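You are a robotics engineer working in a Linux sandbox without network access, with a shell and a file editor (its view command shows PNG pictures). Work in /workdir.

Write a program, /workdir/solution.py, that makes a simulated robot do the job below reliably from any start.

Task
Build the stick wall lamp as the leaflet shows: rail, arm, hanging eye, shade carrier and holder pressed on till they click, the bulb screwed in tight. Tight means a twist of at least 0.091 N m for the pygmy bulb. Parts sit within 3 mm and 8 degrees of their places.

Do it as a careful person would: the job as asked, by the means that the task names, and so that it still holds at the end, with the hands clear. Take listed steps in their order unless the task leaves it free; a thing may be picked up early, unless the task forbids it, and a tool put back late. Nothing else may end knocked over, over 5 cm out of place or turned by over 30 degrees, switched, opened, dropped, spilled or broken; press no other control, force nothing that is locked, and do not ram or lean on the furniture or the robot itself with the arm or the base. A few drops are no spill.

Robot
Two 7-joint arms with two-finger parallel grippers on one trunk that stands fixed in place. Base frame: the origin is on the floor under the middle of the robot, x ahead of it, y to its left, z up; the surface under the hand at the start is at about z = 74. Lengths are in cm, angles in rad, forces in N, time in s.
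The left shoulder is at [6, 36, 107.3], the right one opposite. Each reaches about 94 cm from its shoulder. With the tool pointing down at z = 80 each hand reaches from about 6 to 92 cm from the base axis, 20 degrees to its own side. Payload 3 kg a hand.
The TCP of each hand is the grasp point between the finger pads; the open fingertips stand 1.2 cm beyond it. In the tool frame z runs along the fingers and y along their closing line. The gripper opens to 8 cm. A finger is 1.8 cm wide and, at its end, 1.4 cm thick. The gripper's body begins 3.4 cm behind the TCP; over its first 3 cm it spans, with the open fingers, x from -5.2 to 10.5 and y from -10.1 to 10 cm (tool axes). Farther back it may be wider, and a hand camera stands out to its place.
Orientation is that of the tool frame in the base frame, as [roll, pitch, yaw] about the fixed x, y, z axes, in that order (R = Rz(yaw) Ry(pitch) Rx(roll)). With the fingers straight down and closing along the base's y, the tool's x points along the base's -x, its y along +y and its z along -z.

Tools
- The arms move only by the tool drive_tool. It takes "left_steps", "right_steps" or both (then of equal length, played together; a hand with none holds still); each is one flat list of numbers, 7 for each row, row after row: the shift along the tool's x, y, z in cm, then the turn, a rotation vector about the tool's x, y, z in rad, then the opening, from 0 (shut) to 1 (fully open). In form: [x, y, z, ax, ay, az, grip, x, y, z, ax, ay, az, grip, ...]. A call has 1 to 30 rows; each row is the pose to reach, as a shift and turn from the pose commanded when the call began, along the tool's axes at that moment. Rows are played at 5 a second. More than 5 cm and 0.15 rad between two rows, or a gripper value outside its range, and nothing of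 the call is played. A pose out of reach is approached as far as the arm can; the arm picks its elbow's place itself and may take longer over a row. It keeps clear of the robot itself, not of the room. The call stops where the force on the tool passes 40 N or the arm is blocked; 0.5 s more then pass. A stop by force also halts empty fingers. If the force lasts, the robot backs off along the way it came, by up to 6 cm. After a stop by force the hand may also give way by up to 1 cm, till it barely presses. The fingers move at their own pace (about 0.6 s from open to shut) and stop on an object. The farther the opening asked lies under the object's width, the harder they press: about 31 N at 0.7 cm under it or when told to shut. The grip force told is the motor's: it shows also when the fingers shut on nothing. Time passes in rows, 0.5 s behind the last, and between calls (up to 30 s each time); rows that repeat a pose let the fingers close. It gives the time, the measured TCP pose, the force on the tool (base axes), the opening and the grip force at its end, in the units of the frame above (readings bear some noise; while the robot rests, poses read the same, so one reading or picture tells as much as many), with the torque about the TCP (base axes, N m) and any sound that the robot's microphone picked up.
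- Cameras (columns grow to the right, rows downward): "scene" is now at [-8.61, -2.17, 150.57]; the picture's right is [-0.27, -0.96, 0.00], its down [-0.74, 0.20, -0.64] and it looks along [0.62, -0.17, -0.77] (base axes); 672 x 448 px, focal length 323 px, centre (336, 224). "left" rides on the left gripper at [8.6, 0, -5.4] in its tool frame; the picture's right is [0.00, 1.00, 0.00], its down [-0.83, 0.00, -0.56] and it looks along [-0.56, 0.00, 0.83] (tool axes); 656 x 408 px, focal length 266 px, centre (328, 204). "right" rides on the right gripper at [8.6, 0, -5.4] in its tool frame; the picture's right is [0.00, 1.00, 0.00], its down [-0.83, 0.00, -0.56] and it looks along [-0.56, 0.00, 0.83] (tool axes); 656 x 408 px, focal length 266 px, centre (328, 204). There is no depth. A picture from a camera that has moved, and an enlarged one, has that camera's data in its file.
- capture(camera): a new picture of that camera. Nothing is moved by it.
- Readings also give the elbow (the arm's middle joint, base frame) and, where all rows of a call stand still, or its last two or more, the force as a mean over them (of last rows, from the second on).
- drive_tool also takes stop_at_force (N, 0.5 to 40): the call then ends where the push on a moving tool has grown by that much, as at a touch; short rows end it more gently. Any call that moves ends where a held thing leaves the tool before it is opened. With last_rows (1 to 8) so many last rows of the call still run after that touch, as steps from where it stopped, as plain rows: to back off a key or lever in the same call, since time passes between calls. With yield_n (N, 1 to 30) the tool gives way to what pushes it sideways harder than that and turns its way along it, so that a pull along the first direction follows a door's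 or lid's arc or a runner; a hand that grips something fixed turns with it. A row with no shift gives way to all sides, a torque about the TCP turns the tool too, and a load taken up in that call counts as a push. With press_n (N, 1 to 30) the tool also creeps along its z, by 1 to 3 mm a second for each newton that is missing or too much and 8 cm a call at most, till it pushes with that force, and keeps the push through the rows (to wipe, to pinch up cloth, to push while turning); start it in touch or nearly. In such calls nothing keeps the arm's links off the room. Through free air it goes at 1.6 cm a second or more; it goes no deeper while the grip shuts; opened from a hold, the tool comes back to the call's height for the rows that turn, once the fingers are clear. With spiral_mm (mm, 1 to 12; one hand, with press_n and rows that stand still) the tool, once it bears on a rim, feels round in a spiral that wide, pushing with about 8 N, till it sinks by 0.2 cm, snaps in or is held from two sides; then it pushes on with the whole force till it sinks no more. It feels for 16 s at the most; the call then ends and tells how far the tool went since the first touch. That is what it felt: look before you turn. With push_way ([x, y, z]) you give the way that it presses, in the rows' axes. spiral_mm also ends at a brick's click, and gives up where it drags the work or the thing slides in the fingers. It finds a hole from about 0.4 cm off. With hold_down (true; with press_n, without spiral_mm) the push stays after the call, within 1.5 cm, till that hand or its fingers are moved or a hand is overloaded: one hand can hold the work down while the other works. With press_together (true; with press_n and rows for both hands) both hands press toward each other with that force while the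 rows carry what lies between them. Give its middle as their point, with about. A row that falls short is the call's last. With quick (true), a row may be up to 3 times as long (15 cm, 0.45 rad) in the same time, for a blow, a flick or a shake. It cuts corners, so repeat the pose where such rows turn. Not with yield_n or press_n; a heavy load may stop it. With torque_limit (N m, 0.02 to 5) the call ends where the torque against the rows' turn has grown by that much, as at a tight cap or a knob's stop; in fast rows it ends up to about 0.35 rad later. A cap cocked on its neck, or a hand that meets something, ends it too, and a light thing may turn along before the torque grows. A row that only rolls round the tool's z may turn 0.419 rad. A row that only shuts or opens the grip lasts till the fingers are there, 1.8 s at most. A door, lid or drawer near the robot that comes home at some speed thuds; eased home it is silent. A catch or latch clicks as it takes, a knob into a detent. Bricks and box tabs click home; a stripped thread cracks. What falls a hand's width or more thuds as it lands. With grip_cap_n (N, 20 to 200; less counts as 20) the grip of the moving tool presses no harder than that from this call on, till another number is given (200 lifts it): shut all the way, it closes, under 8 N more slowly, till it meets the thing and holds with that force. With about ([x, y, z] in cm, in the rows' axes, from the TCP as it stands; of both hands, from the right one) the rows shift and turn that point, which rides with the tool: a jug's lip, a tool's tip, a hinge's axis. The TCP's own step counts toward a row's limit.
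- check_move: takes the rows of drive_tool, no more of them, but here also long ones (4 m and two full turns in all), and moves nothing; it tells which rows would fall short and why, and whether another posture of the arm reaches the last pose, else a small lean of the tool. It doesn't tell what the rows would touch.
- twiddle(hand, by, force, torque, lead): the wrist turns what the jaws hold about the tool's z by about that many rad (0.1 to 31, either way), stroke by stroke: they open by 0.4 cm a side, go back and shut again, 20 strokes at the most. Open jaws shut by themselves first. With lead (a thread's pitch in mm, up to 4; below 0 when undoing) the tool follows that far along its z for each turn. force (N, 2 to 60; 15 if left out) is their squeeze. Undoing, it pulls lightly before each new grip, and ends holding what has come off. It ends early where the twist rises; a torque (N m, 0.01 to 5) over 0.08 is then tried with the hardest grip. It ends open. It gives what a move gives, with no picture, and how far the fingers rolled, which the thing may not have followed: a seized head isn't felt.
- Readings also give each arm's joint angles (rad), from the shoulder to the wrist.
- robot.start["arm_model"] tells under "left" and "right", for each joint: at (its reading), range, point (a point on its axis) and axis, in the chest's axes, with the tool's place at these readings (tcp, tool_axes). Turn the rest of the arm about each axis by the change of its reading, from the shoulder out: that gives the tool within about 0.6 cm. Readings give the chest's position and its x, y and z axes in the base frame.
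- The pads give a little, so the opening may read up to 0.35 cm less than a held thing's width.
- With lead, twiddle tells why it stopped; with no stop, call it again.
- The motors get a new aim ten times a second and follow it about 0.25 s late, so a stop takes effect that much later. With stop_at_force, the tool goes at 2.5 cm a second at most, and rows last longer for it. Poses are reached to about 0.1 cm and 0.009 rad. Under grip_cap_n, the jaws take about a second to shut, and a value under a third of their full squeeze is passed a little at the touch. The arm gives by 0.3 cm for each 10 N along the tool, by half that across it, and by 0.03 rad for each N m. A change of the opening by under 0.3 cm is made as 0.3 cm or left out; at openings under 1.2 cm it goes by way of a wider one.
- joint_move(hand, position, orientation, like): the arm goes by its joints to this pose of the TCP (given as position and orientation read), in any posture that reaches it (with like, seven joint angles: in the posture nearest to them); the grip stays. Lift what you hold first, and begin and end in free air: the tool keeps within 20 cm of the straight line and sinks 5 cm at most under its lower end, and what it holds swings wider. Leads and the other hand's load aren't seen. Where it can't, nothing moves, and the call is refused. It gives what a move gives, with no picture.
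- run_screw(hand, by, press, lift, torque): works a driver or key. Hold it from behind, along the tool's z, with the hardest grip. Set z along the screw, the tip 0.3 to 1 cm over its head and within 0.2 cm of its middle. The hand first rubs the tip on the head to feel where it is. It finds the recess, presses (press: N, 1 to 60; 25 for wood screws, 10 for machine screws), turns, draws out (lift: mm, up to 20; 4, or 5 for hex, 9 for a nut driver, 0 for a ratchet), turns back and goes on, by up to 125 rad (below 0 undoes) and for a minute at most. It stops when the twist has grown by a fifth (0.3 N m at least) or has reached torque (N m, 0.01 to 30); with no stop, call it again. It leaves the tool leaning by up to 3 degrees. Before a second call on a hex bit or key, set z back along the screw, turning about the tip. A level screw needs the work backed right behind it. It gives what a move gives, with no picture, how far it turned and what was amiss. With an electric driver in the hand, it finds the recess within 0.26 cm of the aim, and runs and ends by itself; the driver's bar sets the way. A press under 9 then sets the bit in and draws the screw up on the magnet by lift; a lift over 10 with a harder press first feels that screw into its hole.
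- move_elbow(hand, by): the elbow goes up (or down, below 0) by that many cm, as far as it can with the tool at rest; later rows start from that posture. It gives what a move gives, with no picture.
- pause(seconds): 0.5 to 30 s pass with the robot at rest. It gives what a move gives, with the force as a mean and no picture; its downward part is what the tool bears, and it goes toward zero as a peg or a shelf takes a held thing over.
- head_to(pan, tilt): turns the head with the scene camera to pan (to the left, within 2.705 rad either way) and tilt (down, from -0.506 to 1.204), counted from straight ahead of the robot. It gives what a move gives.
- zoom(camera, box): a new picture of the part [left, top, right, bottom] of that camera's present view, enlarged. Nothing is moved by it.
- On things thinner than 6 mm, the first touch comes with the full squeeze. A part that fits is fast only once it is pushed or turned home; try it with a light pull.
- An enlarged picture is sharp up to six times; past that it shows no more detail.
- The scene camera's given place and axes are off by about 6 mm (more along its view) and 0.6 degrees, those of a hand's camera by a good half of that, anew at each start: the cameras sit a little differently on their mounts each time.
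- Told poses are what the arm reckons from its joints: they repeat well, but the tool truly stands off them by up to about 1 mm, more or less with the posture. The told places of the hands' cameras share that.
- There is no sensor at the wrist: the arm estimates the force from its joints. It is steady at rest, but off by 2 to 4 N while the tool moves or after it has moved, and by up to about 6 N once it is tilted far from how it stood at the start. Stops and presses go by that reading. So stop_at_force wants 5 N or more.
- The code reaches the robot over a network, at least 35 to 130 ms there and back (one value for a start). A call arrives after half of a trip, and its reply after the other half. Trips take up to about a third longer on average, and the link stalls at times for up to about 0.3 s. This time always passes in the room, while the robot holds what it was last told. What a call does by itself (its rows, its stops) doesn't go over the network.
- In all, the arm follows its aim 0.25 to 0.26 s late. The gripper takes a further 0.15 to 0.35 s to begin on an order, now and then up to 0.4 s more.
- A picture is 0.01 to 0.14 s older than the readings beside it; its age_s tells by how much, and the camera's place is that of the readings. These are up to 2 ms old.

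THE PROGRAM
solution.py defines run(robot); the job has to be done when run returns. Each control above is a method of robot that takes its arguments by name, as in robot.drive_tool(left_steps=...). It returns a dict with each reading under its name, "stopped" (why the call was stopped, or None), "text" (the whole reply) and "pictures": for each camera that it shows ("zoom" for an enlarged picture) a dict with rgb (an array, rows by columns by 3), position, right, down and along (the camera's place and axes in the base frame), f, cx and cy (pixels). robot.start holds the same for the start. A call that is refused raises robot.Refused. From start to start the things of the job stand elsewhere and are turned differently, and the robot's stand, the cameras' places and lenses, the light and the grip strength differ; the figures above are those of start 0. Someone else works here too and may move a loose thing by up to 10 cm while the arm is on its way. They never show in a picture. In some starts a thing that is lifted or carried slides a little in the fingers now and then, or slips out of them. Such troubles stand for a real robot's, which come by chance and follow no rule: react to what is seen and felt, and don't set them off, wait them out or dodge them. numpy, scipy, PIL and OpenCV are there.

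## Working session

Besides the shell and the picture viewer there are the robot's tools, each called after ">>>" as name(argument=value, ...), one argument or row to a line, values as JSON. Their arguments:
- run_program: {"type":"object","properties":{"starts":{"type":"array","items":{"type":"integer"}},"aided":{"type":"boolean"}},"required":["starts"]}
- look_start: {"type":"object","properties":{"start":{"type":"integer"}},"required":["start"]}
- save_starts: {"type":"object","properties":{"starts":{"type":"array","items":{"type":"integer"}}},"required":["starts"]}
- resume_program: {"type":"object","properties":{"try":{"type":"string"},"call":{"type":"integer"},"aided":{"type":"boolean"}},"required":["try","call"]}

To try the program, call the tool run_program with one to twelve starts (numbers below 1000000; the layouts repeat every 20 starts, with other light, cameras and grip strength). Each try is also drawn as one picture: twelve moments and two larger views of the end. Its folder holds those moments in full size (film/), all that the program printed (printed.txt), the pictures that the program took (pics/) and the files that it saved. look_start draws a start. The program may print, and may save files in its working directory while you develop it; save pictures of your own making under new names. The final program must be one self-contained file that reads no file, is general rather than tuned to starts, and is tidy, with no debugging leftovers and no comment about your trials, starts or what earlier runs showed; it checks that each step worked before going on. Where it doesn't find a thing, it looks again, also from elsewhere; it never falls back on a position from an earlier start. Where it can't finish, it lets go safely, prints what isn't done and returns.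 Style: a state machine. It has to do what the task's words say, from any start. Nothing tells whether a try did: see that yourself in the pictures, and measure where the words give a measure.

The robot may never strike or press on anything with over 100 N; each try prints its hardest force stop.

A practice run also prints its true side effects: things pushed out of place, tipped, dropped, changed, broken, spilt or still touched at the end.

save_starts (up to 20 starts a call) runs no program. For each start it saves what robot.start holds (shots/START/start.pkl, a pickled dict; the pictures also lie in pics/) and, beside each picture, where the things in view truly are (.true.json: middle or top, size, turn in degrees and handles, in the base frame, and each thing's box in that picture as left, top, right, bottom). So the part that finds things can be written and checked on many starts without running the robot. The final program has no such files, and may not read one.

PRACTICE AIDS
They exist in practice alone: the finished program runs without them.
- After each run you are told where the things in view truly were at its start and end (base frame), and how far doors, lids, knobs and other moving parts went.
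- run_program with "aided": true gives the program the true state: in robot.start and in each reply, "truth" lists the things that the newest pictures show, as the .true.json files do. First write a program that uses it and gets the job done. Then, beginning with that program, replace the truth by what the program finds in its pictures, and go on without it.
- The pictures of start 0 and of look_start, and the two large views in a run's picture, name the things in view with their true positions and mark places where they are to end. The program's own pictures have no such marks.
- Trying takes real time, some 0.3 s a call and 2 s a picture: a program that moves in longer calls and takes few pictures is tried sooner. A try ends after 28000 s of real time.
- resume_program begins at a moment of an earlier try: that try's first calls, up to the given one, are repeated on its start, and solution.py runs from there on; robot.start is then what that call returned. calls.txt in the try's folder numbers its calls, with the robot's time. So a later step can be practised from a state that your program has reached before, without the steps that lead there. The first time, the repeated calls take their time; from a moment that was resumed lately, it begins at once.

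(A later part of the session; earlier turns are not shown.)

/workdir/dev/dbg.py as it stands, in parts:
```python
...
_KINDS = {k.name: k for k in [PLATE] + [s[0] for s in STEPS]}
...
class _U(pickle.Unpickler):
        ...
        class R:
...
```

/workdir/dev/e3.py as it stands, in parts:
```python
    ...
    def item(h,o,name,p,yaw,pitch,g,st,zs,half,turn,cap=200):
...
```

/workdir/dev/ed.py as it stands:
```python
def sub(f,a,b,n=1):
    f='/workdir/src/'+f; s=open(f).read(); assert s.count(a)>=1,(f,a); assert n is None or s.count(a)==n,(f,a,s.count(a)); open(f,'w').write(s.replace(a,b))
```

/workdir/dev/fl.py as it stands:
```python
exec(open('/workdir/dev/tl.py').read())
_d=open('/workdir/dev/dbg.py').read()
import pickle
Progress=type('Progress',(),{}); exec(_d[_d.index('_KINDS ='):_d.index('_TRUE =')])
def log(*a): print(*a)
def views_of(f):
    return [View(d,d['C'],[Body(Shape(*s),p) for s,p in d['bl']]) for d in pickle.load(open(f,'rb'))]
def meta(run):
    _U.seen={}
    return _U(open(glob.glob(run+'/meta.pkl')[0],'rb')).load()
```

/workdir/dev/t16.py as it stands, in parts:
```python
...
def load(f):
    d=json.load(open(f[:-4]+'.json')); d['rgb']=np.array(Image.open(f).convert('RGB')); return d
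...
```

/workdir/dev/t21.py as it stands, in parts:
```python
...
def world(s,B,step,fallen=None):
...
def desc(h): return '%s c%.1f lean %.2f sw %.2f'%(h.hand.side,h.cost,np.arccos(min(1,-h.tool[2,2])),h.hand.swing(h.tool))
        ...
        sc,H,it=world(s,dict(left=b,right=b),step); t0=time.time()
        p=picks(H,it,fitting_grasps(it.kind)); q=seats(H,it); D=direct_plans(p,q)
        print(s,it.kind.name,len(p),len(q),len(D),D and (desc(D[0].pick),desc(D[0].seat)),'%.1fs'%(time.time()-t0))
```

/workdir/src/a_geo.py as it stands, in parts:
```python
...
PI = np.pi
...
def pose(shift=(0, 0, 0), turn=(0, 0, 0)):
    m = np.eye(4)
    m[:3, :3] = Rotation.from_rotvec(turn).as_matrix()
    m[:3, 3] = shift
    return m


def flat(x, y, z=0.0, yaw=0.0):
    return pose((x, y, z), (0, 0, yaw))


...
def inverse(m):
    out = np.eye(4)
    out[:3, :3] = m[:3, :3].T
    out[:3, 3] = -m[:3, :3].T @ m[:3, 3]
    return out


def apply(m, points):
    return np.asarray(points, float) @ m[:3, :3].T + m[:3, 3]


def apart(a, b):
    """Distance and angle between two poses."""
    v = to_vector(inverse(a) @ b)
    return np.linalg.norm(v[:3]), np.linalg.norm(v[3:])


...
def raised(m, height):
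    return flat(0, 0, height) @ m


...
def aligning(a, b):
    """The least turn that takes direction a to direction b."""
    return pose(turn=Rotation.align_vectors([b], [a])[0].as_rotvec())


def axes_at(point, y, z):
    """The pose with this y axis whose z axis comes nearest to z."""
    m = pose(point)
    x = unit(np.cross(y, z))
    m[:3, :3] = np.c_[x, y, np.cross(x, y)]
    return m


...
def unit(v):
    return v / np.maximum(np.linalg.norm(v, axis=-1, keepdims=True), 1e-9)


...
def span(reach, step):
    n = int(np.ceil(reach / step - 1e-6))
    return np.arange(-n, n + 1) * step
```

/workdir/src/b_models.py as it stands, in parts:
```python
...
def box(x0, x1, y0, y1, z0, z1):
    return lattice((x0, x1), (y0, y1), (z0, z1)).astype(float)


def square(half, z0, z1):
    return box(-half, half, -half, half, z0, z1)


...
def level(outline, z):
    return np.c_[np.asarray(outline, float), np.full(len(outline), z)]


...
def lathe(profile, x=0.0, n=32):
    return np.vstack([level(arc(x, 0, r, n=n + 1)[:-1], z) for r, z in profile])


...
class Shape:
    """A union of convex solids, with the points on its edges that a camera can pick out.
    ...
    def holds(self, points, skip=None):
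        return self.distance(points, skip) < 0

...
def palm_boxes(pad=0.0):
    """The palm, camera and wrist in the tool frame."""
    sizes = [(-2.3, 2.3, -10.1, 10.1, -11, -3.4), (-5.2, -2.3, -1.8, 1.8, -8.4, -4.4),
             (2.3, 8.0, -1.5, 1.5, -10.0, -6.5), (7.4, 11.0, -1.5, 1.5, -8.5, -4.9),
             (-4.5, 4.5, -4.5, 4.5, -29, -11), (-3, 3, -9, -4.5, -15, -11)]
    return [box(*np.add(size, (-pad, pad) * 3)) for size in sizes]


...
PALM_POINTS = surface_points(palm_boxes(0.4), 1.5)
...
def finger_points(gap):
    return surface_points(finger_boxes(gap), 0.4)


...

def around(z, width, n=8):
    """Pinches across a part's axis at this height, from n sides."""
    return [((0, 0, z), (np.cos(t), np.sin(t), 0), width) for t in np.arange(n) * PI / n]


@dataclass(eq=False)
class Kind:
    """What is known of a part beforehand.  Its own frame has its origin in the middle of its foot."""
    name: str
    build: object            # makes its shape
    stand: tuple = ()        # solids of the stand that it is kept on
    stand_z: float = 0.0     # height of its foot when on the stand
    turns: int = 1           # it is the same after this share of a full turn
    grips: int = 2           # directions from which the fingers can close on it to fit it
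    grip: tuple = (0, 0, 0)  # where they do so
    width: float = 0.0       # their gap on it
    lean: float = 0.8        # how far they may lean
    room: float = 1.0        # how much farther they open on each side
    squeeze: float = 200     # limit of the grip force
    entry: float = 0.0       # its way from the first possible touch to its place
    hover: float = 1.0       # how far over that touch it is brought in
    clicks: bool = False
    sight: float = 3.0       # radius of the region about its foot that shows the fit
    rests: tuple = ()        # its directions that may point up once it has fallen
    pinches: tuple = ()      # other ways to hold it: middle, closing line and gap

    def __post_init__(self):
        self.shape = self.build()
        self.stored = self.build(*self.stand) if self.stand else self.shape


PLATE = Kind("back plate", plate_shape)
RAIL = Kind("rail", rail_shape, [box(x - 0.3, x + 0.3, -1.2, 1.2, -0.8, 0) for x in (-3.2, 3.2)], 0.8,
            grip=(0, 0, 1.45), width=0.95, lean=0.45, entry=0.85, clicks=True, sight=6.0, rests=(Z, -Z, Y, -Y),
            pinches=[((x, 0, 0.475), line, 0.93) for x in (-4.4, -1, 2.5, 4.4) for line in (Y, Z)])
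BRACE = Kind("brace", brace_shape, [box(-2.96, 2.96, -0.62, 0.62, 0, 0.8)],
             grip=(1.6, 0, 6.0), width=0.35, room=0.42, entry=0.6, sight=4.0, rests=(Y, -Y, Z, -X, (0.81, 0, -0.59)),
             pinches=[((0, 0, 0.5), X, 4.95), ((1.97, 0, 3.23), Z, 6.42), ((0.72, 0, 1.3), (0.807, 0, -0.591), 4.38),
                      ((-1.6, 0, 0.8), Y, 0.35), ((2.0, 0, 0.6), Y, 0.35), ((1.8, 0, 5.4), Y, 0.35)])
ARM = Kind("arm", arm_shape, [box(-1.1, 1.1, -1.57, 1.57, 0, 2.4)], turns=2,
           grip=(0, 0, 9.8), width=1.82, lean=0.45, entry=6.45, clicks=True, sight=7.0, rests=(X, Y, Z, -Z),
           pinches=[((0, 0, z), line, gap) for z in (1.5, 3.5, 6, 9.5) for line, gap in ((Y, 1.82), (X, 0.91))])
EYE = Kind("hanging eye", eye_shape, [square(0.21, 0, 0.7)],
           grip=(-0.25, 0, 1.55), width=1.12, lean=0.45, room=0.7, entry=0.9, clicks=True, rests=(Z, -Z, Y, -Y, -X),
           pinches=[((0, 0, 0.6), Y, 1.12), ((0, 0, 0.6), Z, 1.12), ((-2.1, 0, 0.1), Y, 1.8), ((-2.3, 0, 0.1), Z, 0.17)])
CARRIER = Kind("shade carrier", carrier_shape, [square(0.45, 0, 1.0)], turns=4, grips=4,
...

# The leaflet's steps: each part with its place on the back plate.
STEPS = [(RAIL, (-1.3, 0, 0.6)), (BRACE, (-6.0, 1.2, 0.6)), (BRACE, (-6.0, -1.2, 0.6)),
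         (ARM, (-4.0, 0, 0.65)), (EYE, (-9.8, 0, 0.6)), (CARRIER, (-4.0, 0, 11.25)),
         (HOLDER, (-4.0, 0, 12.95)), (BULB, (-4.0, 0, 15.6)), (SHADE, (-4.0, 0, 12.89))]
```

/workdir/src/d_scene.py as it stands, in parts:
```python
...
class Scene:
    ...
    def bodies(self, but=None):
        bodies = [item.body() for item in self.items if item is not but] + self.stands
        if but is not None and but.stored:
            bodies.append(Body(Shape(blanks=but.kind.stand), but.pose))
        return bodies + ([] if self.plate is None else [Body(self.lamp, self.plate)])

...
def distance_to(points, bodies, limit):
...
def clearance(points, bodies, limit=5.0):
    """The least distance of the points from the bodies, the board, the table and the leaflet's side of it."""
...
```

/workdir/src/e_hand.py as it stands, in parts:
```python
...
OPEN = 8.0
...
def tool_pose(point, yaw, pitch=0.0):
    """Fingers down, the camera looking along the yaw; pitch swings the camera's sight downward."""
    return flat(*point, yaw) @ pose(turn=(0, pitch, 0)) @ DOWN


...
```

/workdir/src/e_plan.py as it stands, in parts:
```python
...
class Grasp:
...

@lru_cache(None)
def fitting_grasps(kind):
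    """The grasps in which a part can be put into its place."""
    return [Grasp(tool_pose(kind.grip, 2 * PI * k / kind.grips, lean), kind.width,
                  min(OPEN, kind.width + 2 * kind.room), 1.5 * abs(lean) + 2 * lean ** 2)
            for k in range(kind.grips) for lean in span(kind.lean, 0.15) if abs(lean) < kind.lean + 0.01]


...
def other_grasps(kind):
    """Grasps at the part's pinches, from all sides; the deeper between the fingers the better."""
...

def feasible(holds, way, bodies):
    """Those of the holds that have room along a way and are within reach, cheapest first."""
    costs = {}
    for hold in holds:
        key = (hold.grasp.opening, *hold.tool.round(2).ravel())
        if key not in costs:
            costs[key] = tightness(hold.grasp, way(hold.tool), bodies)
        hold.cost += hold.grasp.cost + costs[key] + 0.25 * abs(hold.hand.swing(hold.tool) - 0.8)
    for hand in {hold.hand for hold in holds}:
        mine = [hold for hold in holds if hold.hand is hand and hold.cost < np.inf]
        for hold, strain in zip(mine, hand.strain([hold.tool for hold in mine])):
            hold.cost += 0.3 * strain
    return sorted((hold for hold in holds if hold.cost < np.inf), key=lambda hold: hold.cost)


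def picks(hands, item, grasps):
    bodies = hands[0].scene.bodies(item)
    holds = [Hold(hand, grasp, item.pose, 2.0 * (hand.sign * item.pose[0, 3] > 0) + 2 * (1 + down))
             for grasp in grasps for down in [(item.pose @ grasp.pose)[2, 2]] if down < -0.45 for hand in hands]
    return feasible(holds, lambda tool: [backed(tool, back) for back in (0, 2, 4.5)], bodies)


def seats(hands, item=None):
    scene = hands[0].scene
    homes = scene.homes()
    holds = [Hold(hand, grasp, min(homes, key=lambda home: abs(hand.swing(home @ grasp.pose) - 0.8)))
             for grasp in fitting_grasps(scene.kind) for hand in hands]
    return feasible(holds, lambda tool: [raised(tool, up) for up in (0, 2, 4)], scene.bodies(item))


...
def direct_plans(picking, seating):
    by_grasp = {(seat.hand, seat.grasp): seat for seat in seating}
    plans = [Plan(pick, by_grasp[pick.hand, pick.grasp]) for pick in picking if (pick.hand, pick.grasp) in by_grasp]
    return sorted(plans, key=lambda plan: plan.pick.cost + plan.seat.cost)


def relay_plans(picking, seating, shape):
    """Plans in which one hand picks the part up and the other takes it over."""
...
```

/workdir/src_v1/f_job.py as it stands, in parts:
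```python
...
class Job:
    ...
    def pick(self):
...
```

```bash
cd /workdir; cat > /tmp/e.py <<'E'
exec(open('/workdir/dev/ed.py').read())
sub('e_plan.py','''    return sorted(plans, key=lambda plan: plan.pick.cost + plan.seat.cost)''','''    return sorted(plans, key=lambda plan: plan.pick.cost + plan.seat.cost + 0.4 * apart(plan.pick.at, plan.seat.at)[1])''')
E
python3 /tmp/e.py
cat > dev/t24.py <<'E'
import sys; args=sys.argv[1:]; sys.argv=['x','no']
exec(open('/workdir/dev/t21.py').read())
STEP={'rail':0,'brace':1,'arm':3,'hanging eye':4,'shade carrier':5,'holder':6,'bulb':7,'shade':8}
def attempt(s,name,at,B,step=None):
    sc,H,it=world(s,B,step or STEP[name],at); t0=time.time(); k=it.kind
    if distance_to(apply(at,k.shape.at),sc.bodies(it),1)<-0.12: return None
    q=seats(H,it); p=picks(H,it,fitting_grasps(k)); D=direct_plans(p,q)
    tag='%d %-13s at %s up %s '%(s,name,apply(at,k.shape.middle).round(1),at[2,:3].round(1))
    if D: return tag+'direct '+desc(D[0].pick)+' | '+desc(D[0].seat)
    p=picks(H,it,other_grasps(k)+fitting_grasps(k)); R=next(relay_plans(p,q,k.shape),None)
    if R: return tag+'relay %d %s w%.1f | %s meet %s %.0fs'%(len(p),desc(R.pick),R.pick.grasp.width,desc(R.seat),apply(R.meeting,k.shape.middle).round(0),time.time()-t0)
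    return tag+'NONE picks %d (%s) seats %d (%s) %.0fs'%(len(p),set(x.hand.side for x in p),len(q),set(x.hand.side for x in q),time.time()-t0)
F=pickle.load(open('/workdir/dev/fallen.pkl','rb'))
if args[0]=='real':
    print([len(other_grasps(k)) for k in dict(STEPS)])
    for s,name,at,B in F:
        r=attempt(s,name,at,B)
        if r: print(r)
else:
    rng=np.random.default_rng(int(args[1]))
    for name in args[2:] or STEP:
        k=_KINDS[name]
        for up in k.rests:
            for n in range(int(args[0])):
                s,_,_,B=F[rng.integers(len(F))]
                while True:
                    rest=aligning(up,Z)@pose(-k.shape.middle); rest=raised(rest,-apply(rest,np.vstack(k.shape.corners))[:,2].min())
                    x=rng.uniform(11,33)*(1 if STEP[name]>4 else -1)
                    r=attempt(s,name,flat(x,rng.uniform(-12,11),0,rng.uniform(0,7))@rest,B)
                    if r: break
                print(r)
E
python3 dev/t24.py real | cut -c1-170
```

```text
[1002, 767, 978, 662, 400, 2990, 2262, 1962]
21 brace         at [-22.8   8.    3.2] up [0. 0. 1.] direct right c5.9 lean 0.15 sw 1.22 | right c0.4 lean 0.15 sw 0.97
21 rail          at [-11.1   4.    1.3] up [-0.   0.1  1. ] NONE picks 50 ({'right', 'left'}) seats 20 ({'right', 'left'}) 0s
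21 arm           at [-12.6   6.6   0.6] up [1. 0. 0.] relay 12 left c3.4 lean 0.26 sw -0.00 w1.8 | right c0.1 lean 0.00 sw 0.97 meet [-4. -7. 15.] 1s
21 hanging eye   at [-16.1 -10.6   1.2] up [-0.3  0.   1. ] direct left c1.1 lean 0.01 sw 1.15 | left c0.9 lean 0.30 sw 0.97
21 shade         at [12.6 -6.5  5.7] up [-0.  0.  1.] direct right c0.5 lean 0.00 sw 1.06 | right c0.1 lean 0.00 sw 0.97
21 shade carrier at [19.  -7.5  1.2] up [-0.  0.  1.] direct right c3.7 lean 0.15 sw 0.97 | right c0.4 lean 0.15 sw 0.97
21 holder        at [22.1 13.9  1.5] up [-1.  -0.2  0. ] NONE picks 0 (set()) seats 352 ({'right', 'left'}) 0s
21 bulb          at [14.6  5.6  1.1] up [-0.3  0.9  0.1] relay 48 right c3.5 lean 0.15 sw 0.35 w1.4 | left c0.1 lean 0.00 sw 0.97 meet [-17.  -7.  15.] 1s
22 brace         at [-4.4 -6.2  0.5] up [-0.   1.  -0.1] relay 8 left c3.2 lean 0.10 sw 2.06 w4.4 | right c0.1 lean 0.00 sw 0.97 meet [-17.  -7.  15.] 1s
22 brace         at [-14.6   8.6   2.5] up [-1. -0. -0.] NONE picks 0 (set()) seats 39 ({'right', 'left'}) 0s
22 rail          at [-13.2  -5.3   0.5] up [0.  0.1 1. ] direct left c1.8 lean 0.06 sw 1.08 | left c0.3 lean 0.00 sw 0.97
22 arm           at [-17.9   4.2   0.4] up [ 1.   0.1 -0. ] relay 4 left c2.9 lean 0.05 sw 0.94 w1.8 | right c0.1 lean 0.00 sw 0.97 meet [-17.  -7.  15.] 0s
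22 hanging eye   at [-16.7 -10.9   0.6] up [-0. -1.  0.] NONE picks 0 (set()) seats 6 ({'right', 'left'}) 0s
22 shade         at [11.5 -8.7  5.7] up [-0. -0. -1.] relay 698 right c1.3 lean 0.26 sw 0.66 w5.6 | left c0.2 lean 0.00 sw 0.97 meet [15. -7. 22.] 4s
22 shade carrier at [19.  -7.6  1.3] up [-0.  0.  1.] direct right c3.4 lean 0.00 sw 0.97 | right c0.1 lean 0.00 sw 0.97
22 holder        at [5.4 9.3 1.5] up [-0. -1. -0.] NONE picks 17 ({'right'}) seats 320 ({'right', 'left'}) 2s
22 bulb          at [22.9  1.5  1.1] up [-0.9  0.3  0.1] NONE picks 20 ({'right'}) seats 32 ({'right', 'left'}) 0s
23 brace         at [-4.2 -2.9  3.9] up [-0.  0.  1.] direct left c0.1 lean 0.00 sw 0.93 | left c0.1 lean 0.00 sw 0.97
23 brace         at [-12.9   3.1   1.2] up [0.2 1.  0.2] NONE picks 0 (set()) seats 44 ({'right', 'left'}) 0s
23 rail          at [-25.5   0.4   0.5] up [ 0. -0.  1.] NONE picks 15 ({'right', 'left'}) seats 20 ({'right', 'left'}) 0s
23 arm           at [-22.4   9.9   5.9] up [-0. -0.  1.] direct left c4.7 lean 0.45 sw 0.78 | left c1.3 lean 0.45 sw 0.97
23 hanging eye   at [-31.2  -4.5   0.6] up [-0.  0.  1.] direct left c1.2 lean 0.27 sw 0.97 | left c0.9 lean 0.30 sw 0.97
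23 shade         at [14.4  9.7  2.8] up [-0.9 -0.4  0. ] relay 125 right c1.8 lean 0.27 sw -0.61 w5.6 | left c0.1 lean 0.00 sw 0.97 meet [15. -7. 15.] 2s
23 shade carrier at [21.1 -6.1  1.6] up [-0.5 -0.   0.8] direct right c4.2 lean 0.42 sw -0.54 | right c0.4 lean 0.15 sw 0.97
23 holder        at [26.4 -5.1  1.5] up [-1.  0. -0.] NONE picks 16 ({'right', 'left'}) seats 352 ({'right', 'left'}) 2s
24 brace         at [-21.5  -6.5   0.2] up [ 0.  1. -0.] NONE picks 2 ({'right', 'left'}) seats 43 ({'right', 'left'}) 0s
24 brace         at [-7.3  3.3  1.5] up [-0.2  1.   0.1] NONE picks 0 (set()) seats 43 ({'right', 'left'}) 0s
24 rail          at [-11.5  -5.5   0.5] up [-0.  1. -0.] relay 32 left c5.1 lean 0.01 sw 0.86 w0.9 | right c0.8 lean 0.30 sw 0.97 meet [-17.  -7.  15.] 1s
24 arm           at [-11.  -10.5   0.5] up [1. 0. 0.] relay 59 left c2.3 lean 0.00 sw 0.90 w1.8 | right c0.1 lean 0.00 sw 0.97 meet [-17.  -7.  15.] 1s
24 hanging eye   at [-7.6 -2.5  1.2] up [0. 0. 1.] NONE picks 0 (set()) seats 5 ({'right', 'left'}) 0s
24 shade         at [13.1  5.6  2.9] up [-0.5 -0.9  0. ] relay 202 right c1.7 lean 0.37 sw -0.05 w5.6 | left c0.1 lean 0.00 sw 0.97 meet [-17.  -7.  15.] 2s
24 shade carrier at [6.  3.7 1.9] up [0. 0. 1.] direct right c0.1 lean 0.00 sw 1.02 | right c0.1 lean 0.00 sw 0.97
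24 bulb          at [13.2 -7.9  1.2] up [-0.6  0.8  0.2] relay 90 right c3.1 lean 0.22 sw 0.55 w1.4 | left c0.1 lean 0.00 sw 0.97 meet [15. -7. 15.] 1s
25 brace         at [-12.6 -13.2   0.1] up [-0.  1. -0.] NONE picks 0 (set()) seats 43 ({'right', 'left'}) 0s
25 brace         at [-9.  -3.1  0.8] up [-0.1 -1.   0.1] NONE picks 0 (set()) seats 43 ({'right', 'left'}) 0s
25 rail          at [-24.2  -0.9   0.5] up [0. 0. 1.] direct left c2.1 lean 0.01 sw 1.18 | left c0.2 lean 0.00 sw 0.97
25 arm           at [-26.9  13.2   0.5] up [-1.  -0.1 -0. ] NONE picks 0 (set()) seats 28 ({'right', 'left'}) 0s
25 hanging eye   at [-6.8 -0.6  1.2] up [-0. -0.  1.] NONE picks 0 (set()) seats 6 ({'right', 'left'}) 0s
25 shade         at [22.9  0.7  5.7] up [-0.  0.  1.] direct right c0.2 lean 0.00 sw 0.94 | right c0.1 lean 0.00 sw 0.97
25 shade carrier at [12.5  2.7  1.7] up [ 0.  -0.5  0.8] direct right c1.3 lean 0.11 sw 0.78 | right c1.2 lean 0.45 sw 0.97
25 holder        at [22.4 12.8  1.5] up [0.4 0.9 0. ] NONE picks 3 ({'right'}) seats 348 ({'right', 'left'}) 1s
25 bulb          at [12.5 -7.4  1.1] up [-0.5  0.9  0.1] relay 73 right c2.6 lean 0.16 sw 0.74 w1.4 | left c0.1 lean 0.00 sw 0.97 meet [15. -7. 15.] 1s
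26 brace         at [-14.9  10.5   2.5] up [-1.  0.  0.] NONE picks 0 (set()) seats 39 ({'right', 'left'}) 0s
26 brace         at [-26.    0.3   3.2] up [ 0. -0.  1.] direct left c0.4 lean 0.00 sw 1.32 | left c0.1 lean 0.00 sw 0.97
26 rail          at [-4.  -2.4  1.7] up [-0.1  0.4  0.9] direct left c0.7 lean 0.39 sw 0.82 | left c0.1 lean 0.00 sw 0.97
26 hanging eye   at [-20.3 -10.    0.6] up [-0.  0.  1.] direct left c1.6 lean 0.29 sw 1.02 | left c0.9 lean 0.30 sw 0.97
26 shade         at [22.3  8.9  5.7] up [-0.  0.  1.] direct right c0.4 lean 0.00 sw 0.01 | right c0.2 lean 0.00 sw 0.97
26 shade carrier at [5.3 5.  1.9] up [-0.  0.  1.] direct right c0.3 lean 0.00 sw 0.80 | right c0.2 lean 0.00 sw 0.97
26 bulb          at [23.5 -0.9  3.2] up [ 0. -0.  1.] direct right c2.0 lean 0.00 sw 1.09 | right c0.2 lean 0.00 sw 0.97
```

```bash
cd /workdir; cat > /tmp/e.py <<'E'
exec(open('/workdir/dev/ed.py').read())
s=open('/workdir/src/b_models.py').read()
a=s.index('def around('); b=s.index('# The leaflet\'s steps')
s=s[:a]+'''@dataclass(eq=False)
class Kind:
    """What is known of a part beforehand.  Its own frame has its origin in the middle of its foot."""
    name: str
    build: object            # makes its shape
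    stand: tuple = ()        # solids of the stand that it is kept on
    stand_z: float = 0.0     # height of its foot when on the stand
    turns: int = 1           # it is the same after this share of a full turn
    sides: int = 2           # directions from which the fingers can close on it to fit it
    grips: tuple = ()        # where they do so, the best place first
    width: float = 0.0       # their gap on it
    lean: float = 0.45       # how far they may lean
    room: float = 1.0        # how much farther they open on each side
    squeeze: float = 200     # limit of the grip force
    entry: float = 0.0       # its way from the first possible touch to its place
    hover: float = 1.0       # how far over that touch it is brought in
    clicks: bool = False
    sight: float = 3.0       # radius of the region about its foot that shows the fit
    rests: tuple = ()        # its directions that may point up once it has fallen
    pinches: tuple = ()      # ways to hold it then: middle, closing line (None across a round axis) and gap

    def __post_init__(self):
        self.shape = self.build()
        self.stored = self.build(*self.stand) if self.stand else self.shape
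        self.round = self.sides > 4


PLATE = Kind("back plate", plate_shape)
RAIL = Kind(
    "rail", rail_shape, [box(x - 0.3, x + 0.3, -1.2, 1.2, -0.8, 0) for x in (-3.2, 3.2)], 0.8,
    grips=[(0, 0, 1.45), (0, 0, 1.7), (1.4, 0, 1.45), (2.6, 0, 1.45)], width=0.95, entry=0.85, clicks=True, sight=6.0,
    rests=(Z, -Z, Y, -Y), pinches=[((x, 0, 0.475), line, 0.93) for x in (-4.6, -1, 1, 3, 4.6) for line in (Y, Z)])
BRACE = Kind(
    "brace", brace_shape, [box(-2.96, 2.96, -0.62, 0.62, 0, 0.8)],
    grips=[(1.6, 0, 6.0), (-0.4, 0, 3.4)], width=0.35, lean=0.9, room=0.42, entry=0.6, sight=4.0,
    rests=(Y, -Y, Z, -X, (0.81, 0, -0.59)),
    pinches=[((0, 0, 0.5), X, 4.95), ((1.97, 0, 3.23), Z, 6.42), ((0.72, 0, 1.3), (0.807, 0, -0.591), 4.38),
             ((-1.6, 0, 0.8), Y, 0.35), ((2.0, 0, 0.6), Y, 0.35), ((1.8, 0, 5.4), Y, 0.35)])
ARM = Kind(
    "arm", arm_shape, [box(-1.1, 1.1, -1.57, 1.57, 0, 2.4)], turns=2,
    grips=[(0, 0, 9.8)], width=1.82, entry=6.45, clicks=True, sight=7.0, rests=(X, Y, Z, -Z),
    pinches=[((0, 0, z), line, gap) for z in (1.2, 3.5, 6, 9.5) for line, gap in ((Y, 1.82), (X, 0.91))])
EYE = Kind(
    "hanging eye", eye_shape, [square(0.21, 0, 0.7)],
    grips=[(-0.25, 0, 1.55), (0.1, 0, 1.8)], width=1.12, room=0.7, entry=0.9, clicks=True, rests=(Z, -Z, Y, -Y, -X),
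    pinches=[((0, 0, 0.6), Y, 1.12), ((0, 0, 0.6), Z, 1.12), ((-2.1, 0, 0.1), Y, 1.8), ((-2.3, 0, 0.1), Z, 0.17)])
CARRIER = Kind(
    "shade carrier", carrier_shape, [square(0.45, 0, 1.0)], turns=4, sides=4,
    grips=[(0, 0, 1.8), (0, 0, 2.2)], width=5.71, lean=0.75, entry=1.2, clicks=True, sight=4.5,
    rests=(Z, -Z, (0.54, 0, 0.84), X),
    pinches=[((0, 0, z), line, gap) for z, gap in ((1.44, 5.71), (0.6, 1.82)) for line in (X, Y)])
HOLDER = Kind(
    "holder", holder_shape, [square(1.65, -0.1, 0.9)], 0.1, turns=4, sides=16,
    grips=[(0, 0, 3.3), (0, 0, 3.9)], width=2.9, lean=1.05, entry=0.95, clicks=True, sight=4.0, rests=(Z, -Z, X, X + Y),
    pinches=[((0, 0, 1.5), None, 2.9), ((0, 0, 3.3), None, 2.9), ((0, 0, 0.4), X, 1.76), ((0, 0, 0.4), Y, 1.76)])
BULB = Kind(
    "bulb", bulb_shape, [lathe([(1.5, 0), (1.5, 1.7)], n=24)], turns=16, sides=16,
    grips=[(0, 0, 4.4)], width=2.45, lean=0, squeeze=20, entry=1.65, rests=(Z, (0.99, 0, 0.156)),
    pinches=[((0, 0, 1.5), None, 1.42), ((0, 0, 4.4), None, 2.45)])
SHADE = Kind(
    "shade", shade_shape, [lathe([(2.25, 0), (2.25, 0.6)])], turns=16, sides=16,
    grips=[(0, 0, 9.6)], width=5.6, squeeze=20, entry=1.0, hover=9.3, sight=5.0, rests=(Z, X),
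    pinches=[((0, 0, z), None, 5.6) for z in (1.8, 5.7, 9.6)])

'''+s[b:]
open('/workdir/src/b_models.py','w').write(s)
s=open('/workdir/src/e_plan.py').read()
a=s.index('@lru_cache(None)\ndef fitting'); b=s.index('def feasible(')
s=s[:a]+'''def closing_lines(item):
    """Directions across a round part's axis, the first of them level."""
    up = item.pose[2, :3]
    first = np.arctan2(up[0], -up[1]) if abs(up[2]) < 0.98 else PI / 2
    return [np.array([np.cos(t), np.sin(t), 0]) for t in first + np.arange(8) * PI / 8]


def fitting_grasps(item):
    """The grasps in which a part can be put into its place."""
    kind = item.kind
    first = np.arctan2(*closing_lines(item)[0][1::-1]) - PI / 2 if kind.round else 0.0
    return [Grasp(tool_pose(grip, first + 2 * PI * k / kind.sides, lean), kind.width,
                  min(OPEN, kind.width + 2 * kind.room), 1.5 * abs(lean) + 2 * lean ** 2 + 2.5 * (rank > 0))
            for rank, grip in enumerate(kind.grips) for k in range(kind.sides) for lean in span(kind.lean, 0.15)]


def other_grasps(item):
    """Grasps from above at those of the part's pinches that lie about level."""
    shape, up = item.kind.shape, item.pose[2, :3]
    outline = shape.at[::max(1, len(shape.at) // 300)]
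    palm, grasps = Shape(blanks=palm_boxes(0.3)), []
    pinches = [(point, side * unit(np.array(line, float)), width) for point, given, width in item.kind.pinches
               for line in (closing_lines(item) if given is None else [given]) for side in (1, -1)]
    for point, line, width in pinches:
        if abs(line @ up) > 0.6:
            continue
        for lean, aside, depth in itertools.product(span(0.9, 0.3), (0, 0.5, -0.5), (0, 0.45, 0.8, 1.05)):
            tool = axes_at(point, line, -up) @ pose(turn=lean * Y) @ pose((aside, 0, -depth))
            local = apply(inverse(tool), outline)
            beside = (np.abs(local[:, 0]) < 1.1) & (local[:, 2] < 1.2) & (np.abs(local[:, 1]) > width / 2 + 0.2)
            if not beside.any() and not palm.holds(local).any():
                cost = 1 + 1.5 * depth ** 2 + abs(aside)
                grasps += [Grasp(tool, width, min(OPEN, width + spare), cost + 1 / spare) for spare in (1.2, 0.6)]
    return grasps


def tightness(grasp, way, bodies):
    """A cost for how closely the open hand passes things at these tool poses; infinite if it would meet them.

    The fingertips may come down to what the part lies on."""
    room = 1.3
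    for tool in way:
        if clearance(apply(raised(tool, 0.22), finger_points(grasp.opening)), bodies, 0.2) < 0.14:
            return np.inf
        room = clearance(apply(tool, PALM_POINTS), bodies, room)
        if room < 0.05:
            return np.inf
    return 3 * (1.3 - room)


'''+s[b:]
s=s.replace('''def seats(hands, item=None):''','''def seats(hands, item, grasps):''').replace('for grasp in fitting_grasps(scene.kind) for hand','for grasp in grasps for hand')
open('/workdir/src/e_plan.py','w').write(s)
E
python3 /tmp/e.py
sed -i 's/q=seats(H,it); p=picks(H,it,fitting_grasps(k))/G=fitting_grasps(it); q=seats(H,it,G); p=picks(H,it,G)/; s/picks(H,it,other_grasps(k)+fitting_grasps(k))/picks(H,it,other_grasps(it)+G)/; /print(\[len(other/d' dev/t24.py
sed -i "s/if distance_to(apply(at,k.shape.at)/if k is SHADE and at[2,2]<-.5: it.pose=at=at@pose((0,0,11.39),PI*X)\n    if distance_to(apply(at,k.shape.at)/" dev/t24.py
sed -i 's/p=picks(H,it,fitting_grasps(it.kind)); q=seats(H,it);/G=fitting_grasps(it); p=picks(H,it,G); q=seats(H,it,G);/' dev/t21.py
python3 dev/t24.py real > /tmp/a.txt; grep -c direct /tmp/a.txt; grep -v direct /tmp/a.txt | cut -c1-170
```

```text
23
21 arm           at [-12.6   6.6   0.6] up [1. 0. 0.] relay 108 left c4.0 lean 0.30 sw -0.00 w1.8 | right c0.1 lean 0.00 sw 0.97 meet [-4. -7. 15.] 1s
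21 holder        at [22.1 13.9  1.5] up [-1.  -0.2  0. ] relay 2 right c9.2 lean 0.49 sw -0.70 w2.9 | left c0.2 lean 0.00 sw 1.21 meet [-17.  -7.  15.] 3s
21 bulb          at [14.6  5.6  1.1] up [-0.3  0.9  0.1] relay 286 right c4.3 lean 0.00 sw -2.80 w1.4 | left c0.1 lean 0.00 sw 0.63 meet [-17.  -7.  15.] 3s
22 brace         at [-4.4 -6.2  0.5] up [-0.   1.  -0.1] relay 76 left c4.0 lean 0.05 sw 2.06 w4.4 | right c0.1 lean 0.00 sw 0.97 meet [-17.  -7.  15.] 1s
22 brace         at [-14.6   8.6   2.5] up [-1. -0. -0.] NONE picks 0 (set()) seats 83 ({'right', 'left'}) 1s
22 arm           at [-17.9   4.2   0.4] up [ 1.   0.1 -0. ] relay 51 left c3.7 lean 0.05 sw 0.94 w1.8 | right c0.1 lean 0.00 sw 0.97 meet [-17.  -7.  15.] 1s
22 hanging eye   at [-16.7 -10.9   0.6] up [-0. -1.  0.] NONE picks 106 ({'right', 'left'}) seats 12 ({'right', 'left'}) 1s
22 holder        at [5.4 9.3 1.5] up [-0. -1. -0.] relay 106 right c2.9 lean 0.30 sw -0.53 w2.9 | left c2.9 lean 0.15 sw 0.97 meet [-17.  -7.  15.] 8s
22 bulb          at [22.9  1.5  1.1] up [-0.9  0.3  0.1] NONE picks 44 ({'right'}) seats 32 ({'right', 'left'}) 1s
23 brace         at [-12.9   3.1   1.2] up [0.2 1.  0.2] relay 112 left c7.5 lean 0.31 sw 2.02 w4.4 | right c0.1 lean 0.00 sw 0.97 meet [-17.  -7.  15.] 1s
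23 shade         at [14.4  9.7  2.8] up [-0.9 -0.4  0. ] relay 699 right c2.7 lean 0.30 sw -0.61 w5.6 | left c0.1 lean 0.00 sw 0.97 meet [15. -7. 15.] 6s
23 holder        at [26.4 -5.1  1.5] up [-1.  0. -0.] relay 116 right c5.5 lean 0.39 sw 3.03 w2.9 | left c0.1 lean 0.00 sw 0.60 meet [15. -7. 22.] 3s
24 brace         at [-21.5  -6.5   0.2] up [ 0.  1. -0.] relay 20 left c8.3 lean 0.00 sw 1.98 w5.0 | right c0.1 lean 0.00 sw 0.97 meet [15. -7. 15.] 1s
24 brace         at [-7.3  3.3  1.5] up [-0.2  1.   0.1] NONE picks 16 ({'right', 'left'}) seats 91 ({'right', 'left'}) 1s
24 rail          at [-11.5  -5.5   0.5] up [-0.  1. -0.] relay 152 left c6.8 lean 0.30 sw 0.86 w0.9 | right c0.1 lean 0.00 sw 0.97 meet [-17.  -7.  15.] 2s
24 arm           at [-11.  -10.5   0.5] up [1. 0. 0.] relay 348 left c3.1 lean 0.00 sw 0.90 w1.8 | right c0.1 lean 0.00 sw 0.97 meet [-17.  -7.  15.] 1s
24 hanging eye   at [-7.6 -2.5  1.2] up [0. 0. 1.] NONE picks 0 (set()) seats 10 ({'right', 'left'}) 1s
24 shade         at [13.1  5.6  2.9] up [-0.5 -0.9  0. ] relay 1078 right c2.1 lean 0.00 sw -0.05 w5.6 | left c0.1 lean 0.00 sw 0.70 meet [15. -7. 15.] 9s
24 bulb          at [13.2 -7.9  1.2] up [-0.6  0.8  0.2] relay 546 right c3.1 lean 0.30 sw 0.52 w1.4 | left c0.1 lean 0.00 sw 0.73 meet [15. -7. 15.] 3s
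25 brace         at [-12.6 -13.2   0.1] up [-0.  1. -0.] relay 42 left c3.7 lean 0.00 sw 0.81 w4.4 | right c0.1 lean 0.00 sw 0.97 meet [-17.  -7.  15.] 1s
25 brace         at [-9.  -3.1  0.8] up [-0.1 -1.   0.1] NONE picks 0 (set()) seats 93 ({'right', 'left'}) 1s
25 arm           at [-26.9  13.2   0.5] up [-1.  -0.1 -0. ] NONE picks 0 (set()) seats 28 ({'right', 'left'}) 1s
25 hanging eye   at [-6.8 -0.6  1.2] up [-0. -0.  1.] NONE picks 0 (set()) seats 12 ({'right', 'left'}) 2s
25 holder        at [22.4 12.8  1.5] up [0.4 0.9 0. ] relay 6 right c6.2 lean 0.00 sw -0.89 w2.9 | left c2.7 lean 0.00 sw 1.38 meet [15. -7. 15.] 3s
25 bulb          at [12.5 -7.4  1.1] up [-0.5  0.9  0.1] relay 460 right c2.5 lean 0.00 sw 0.75 w1.4 | left c0.1 lean 0.00 sw 0.88 meet [-17.  -7.  15.] 3s
26 brace         at [-14.9  10.5   2.5] up [-1.  0.  0.] NONE picks 0 (set()) seats 87 ({'right', 'left'}) 1s
```

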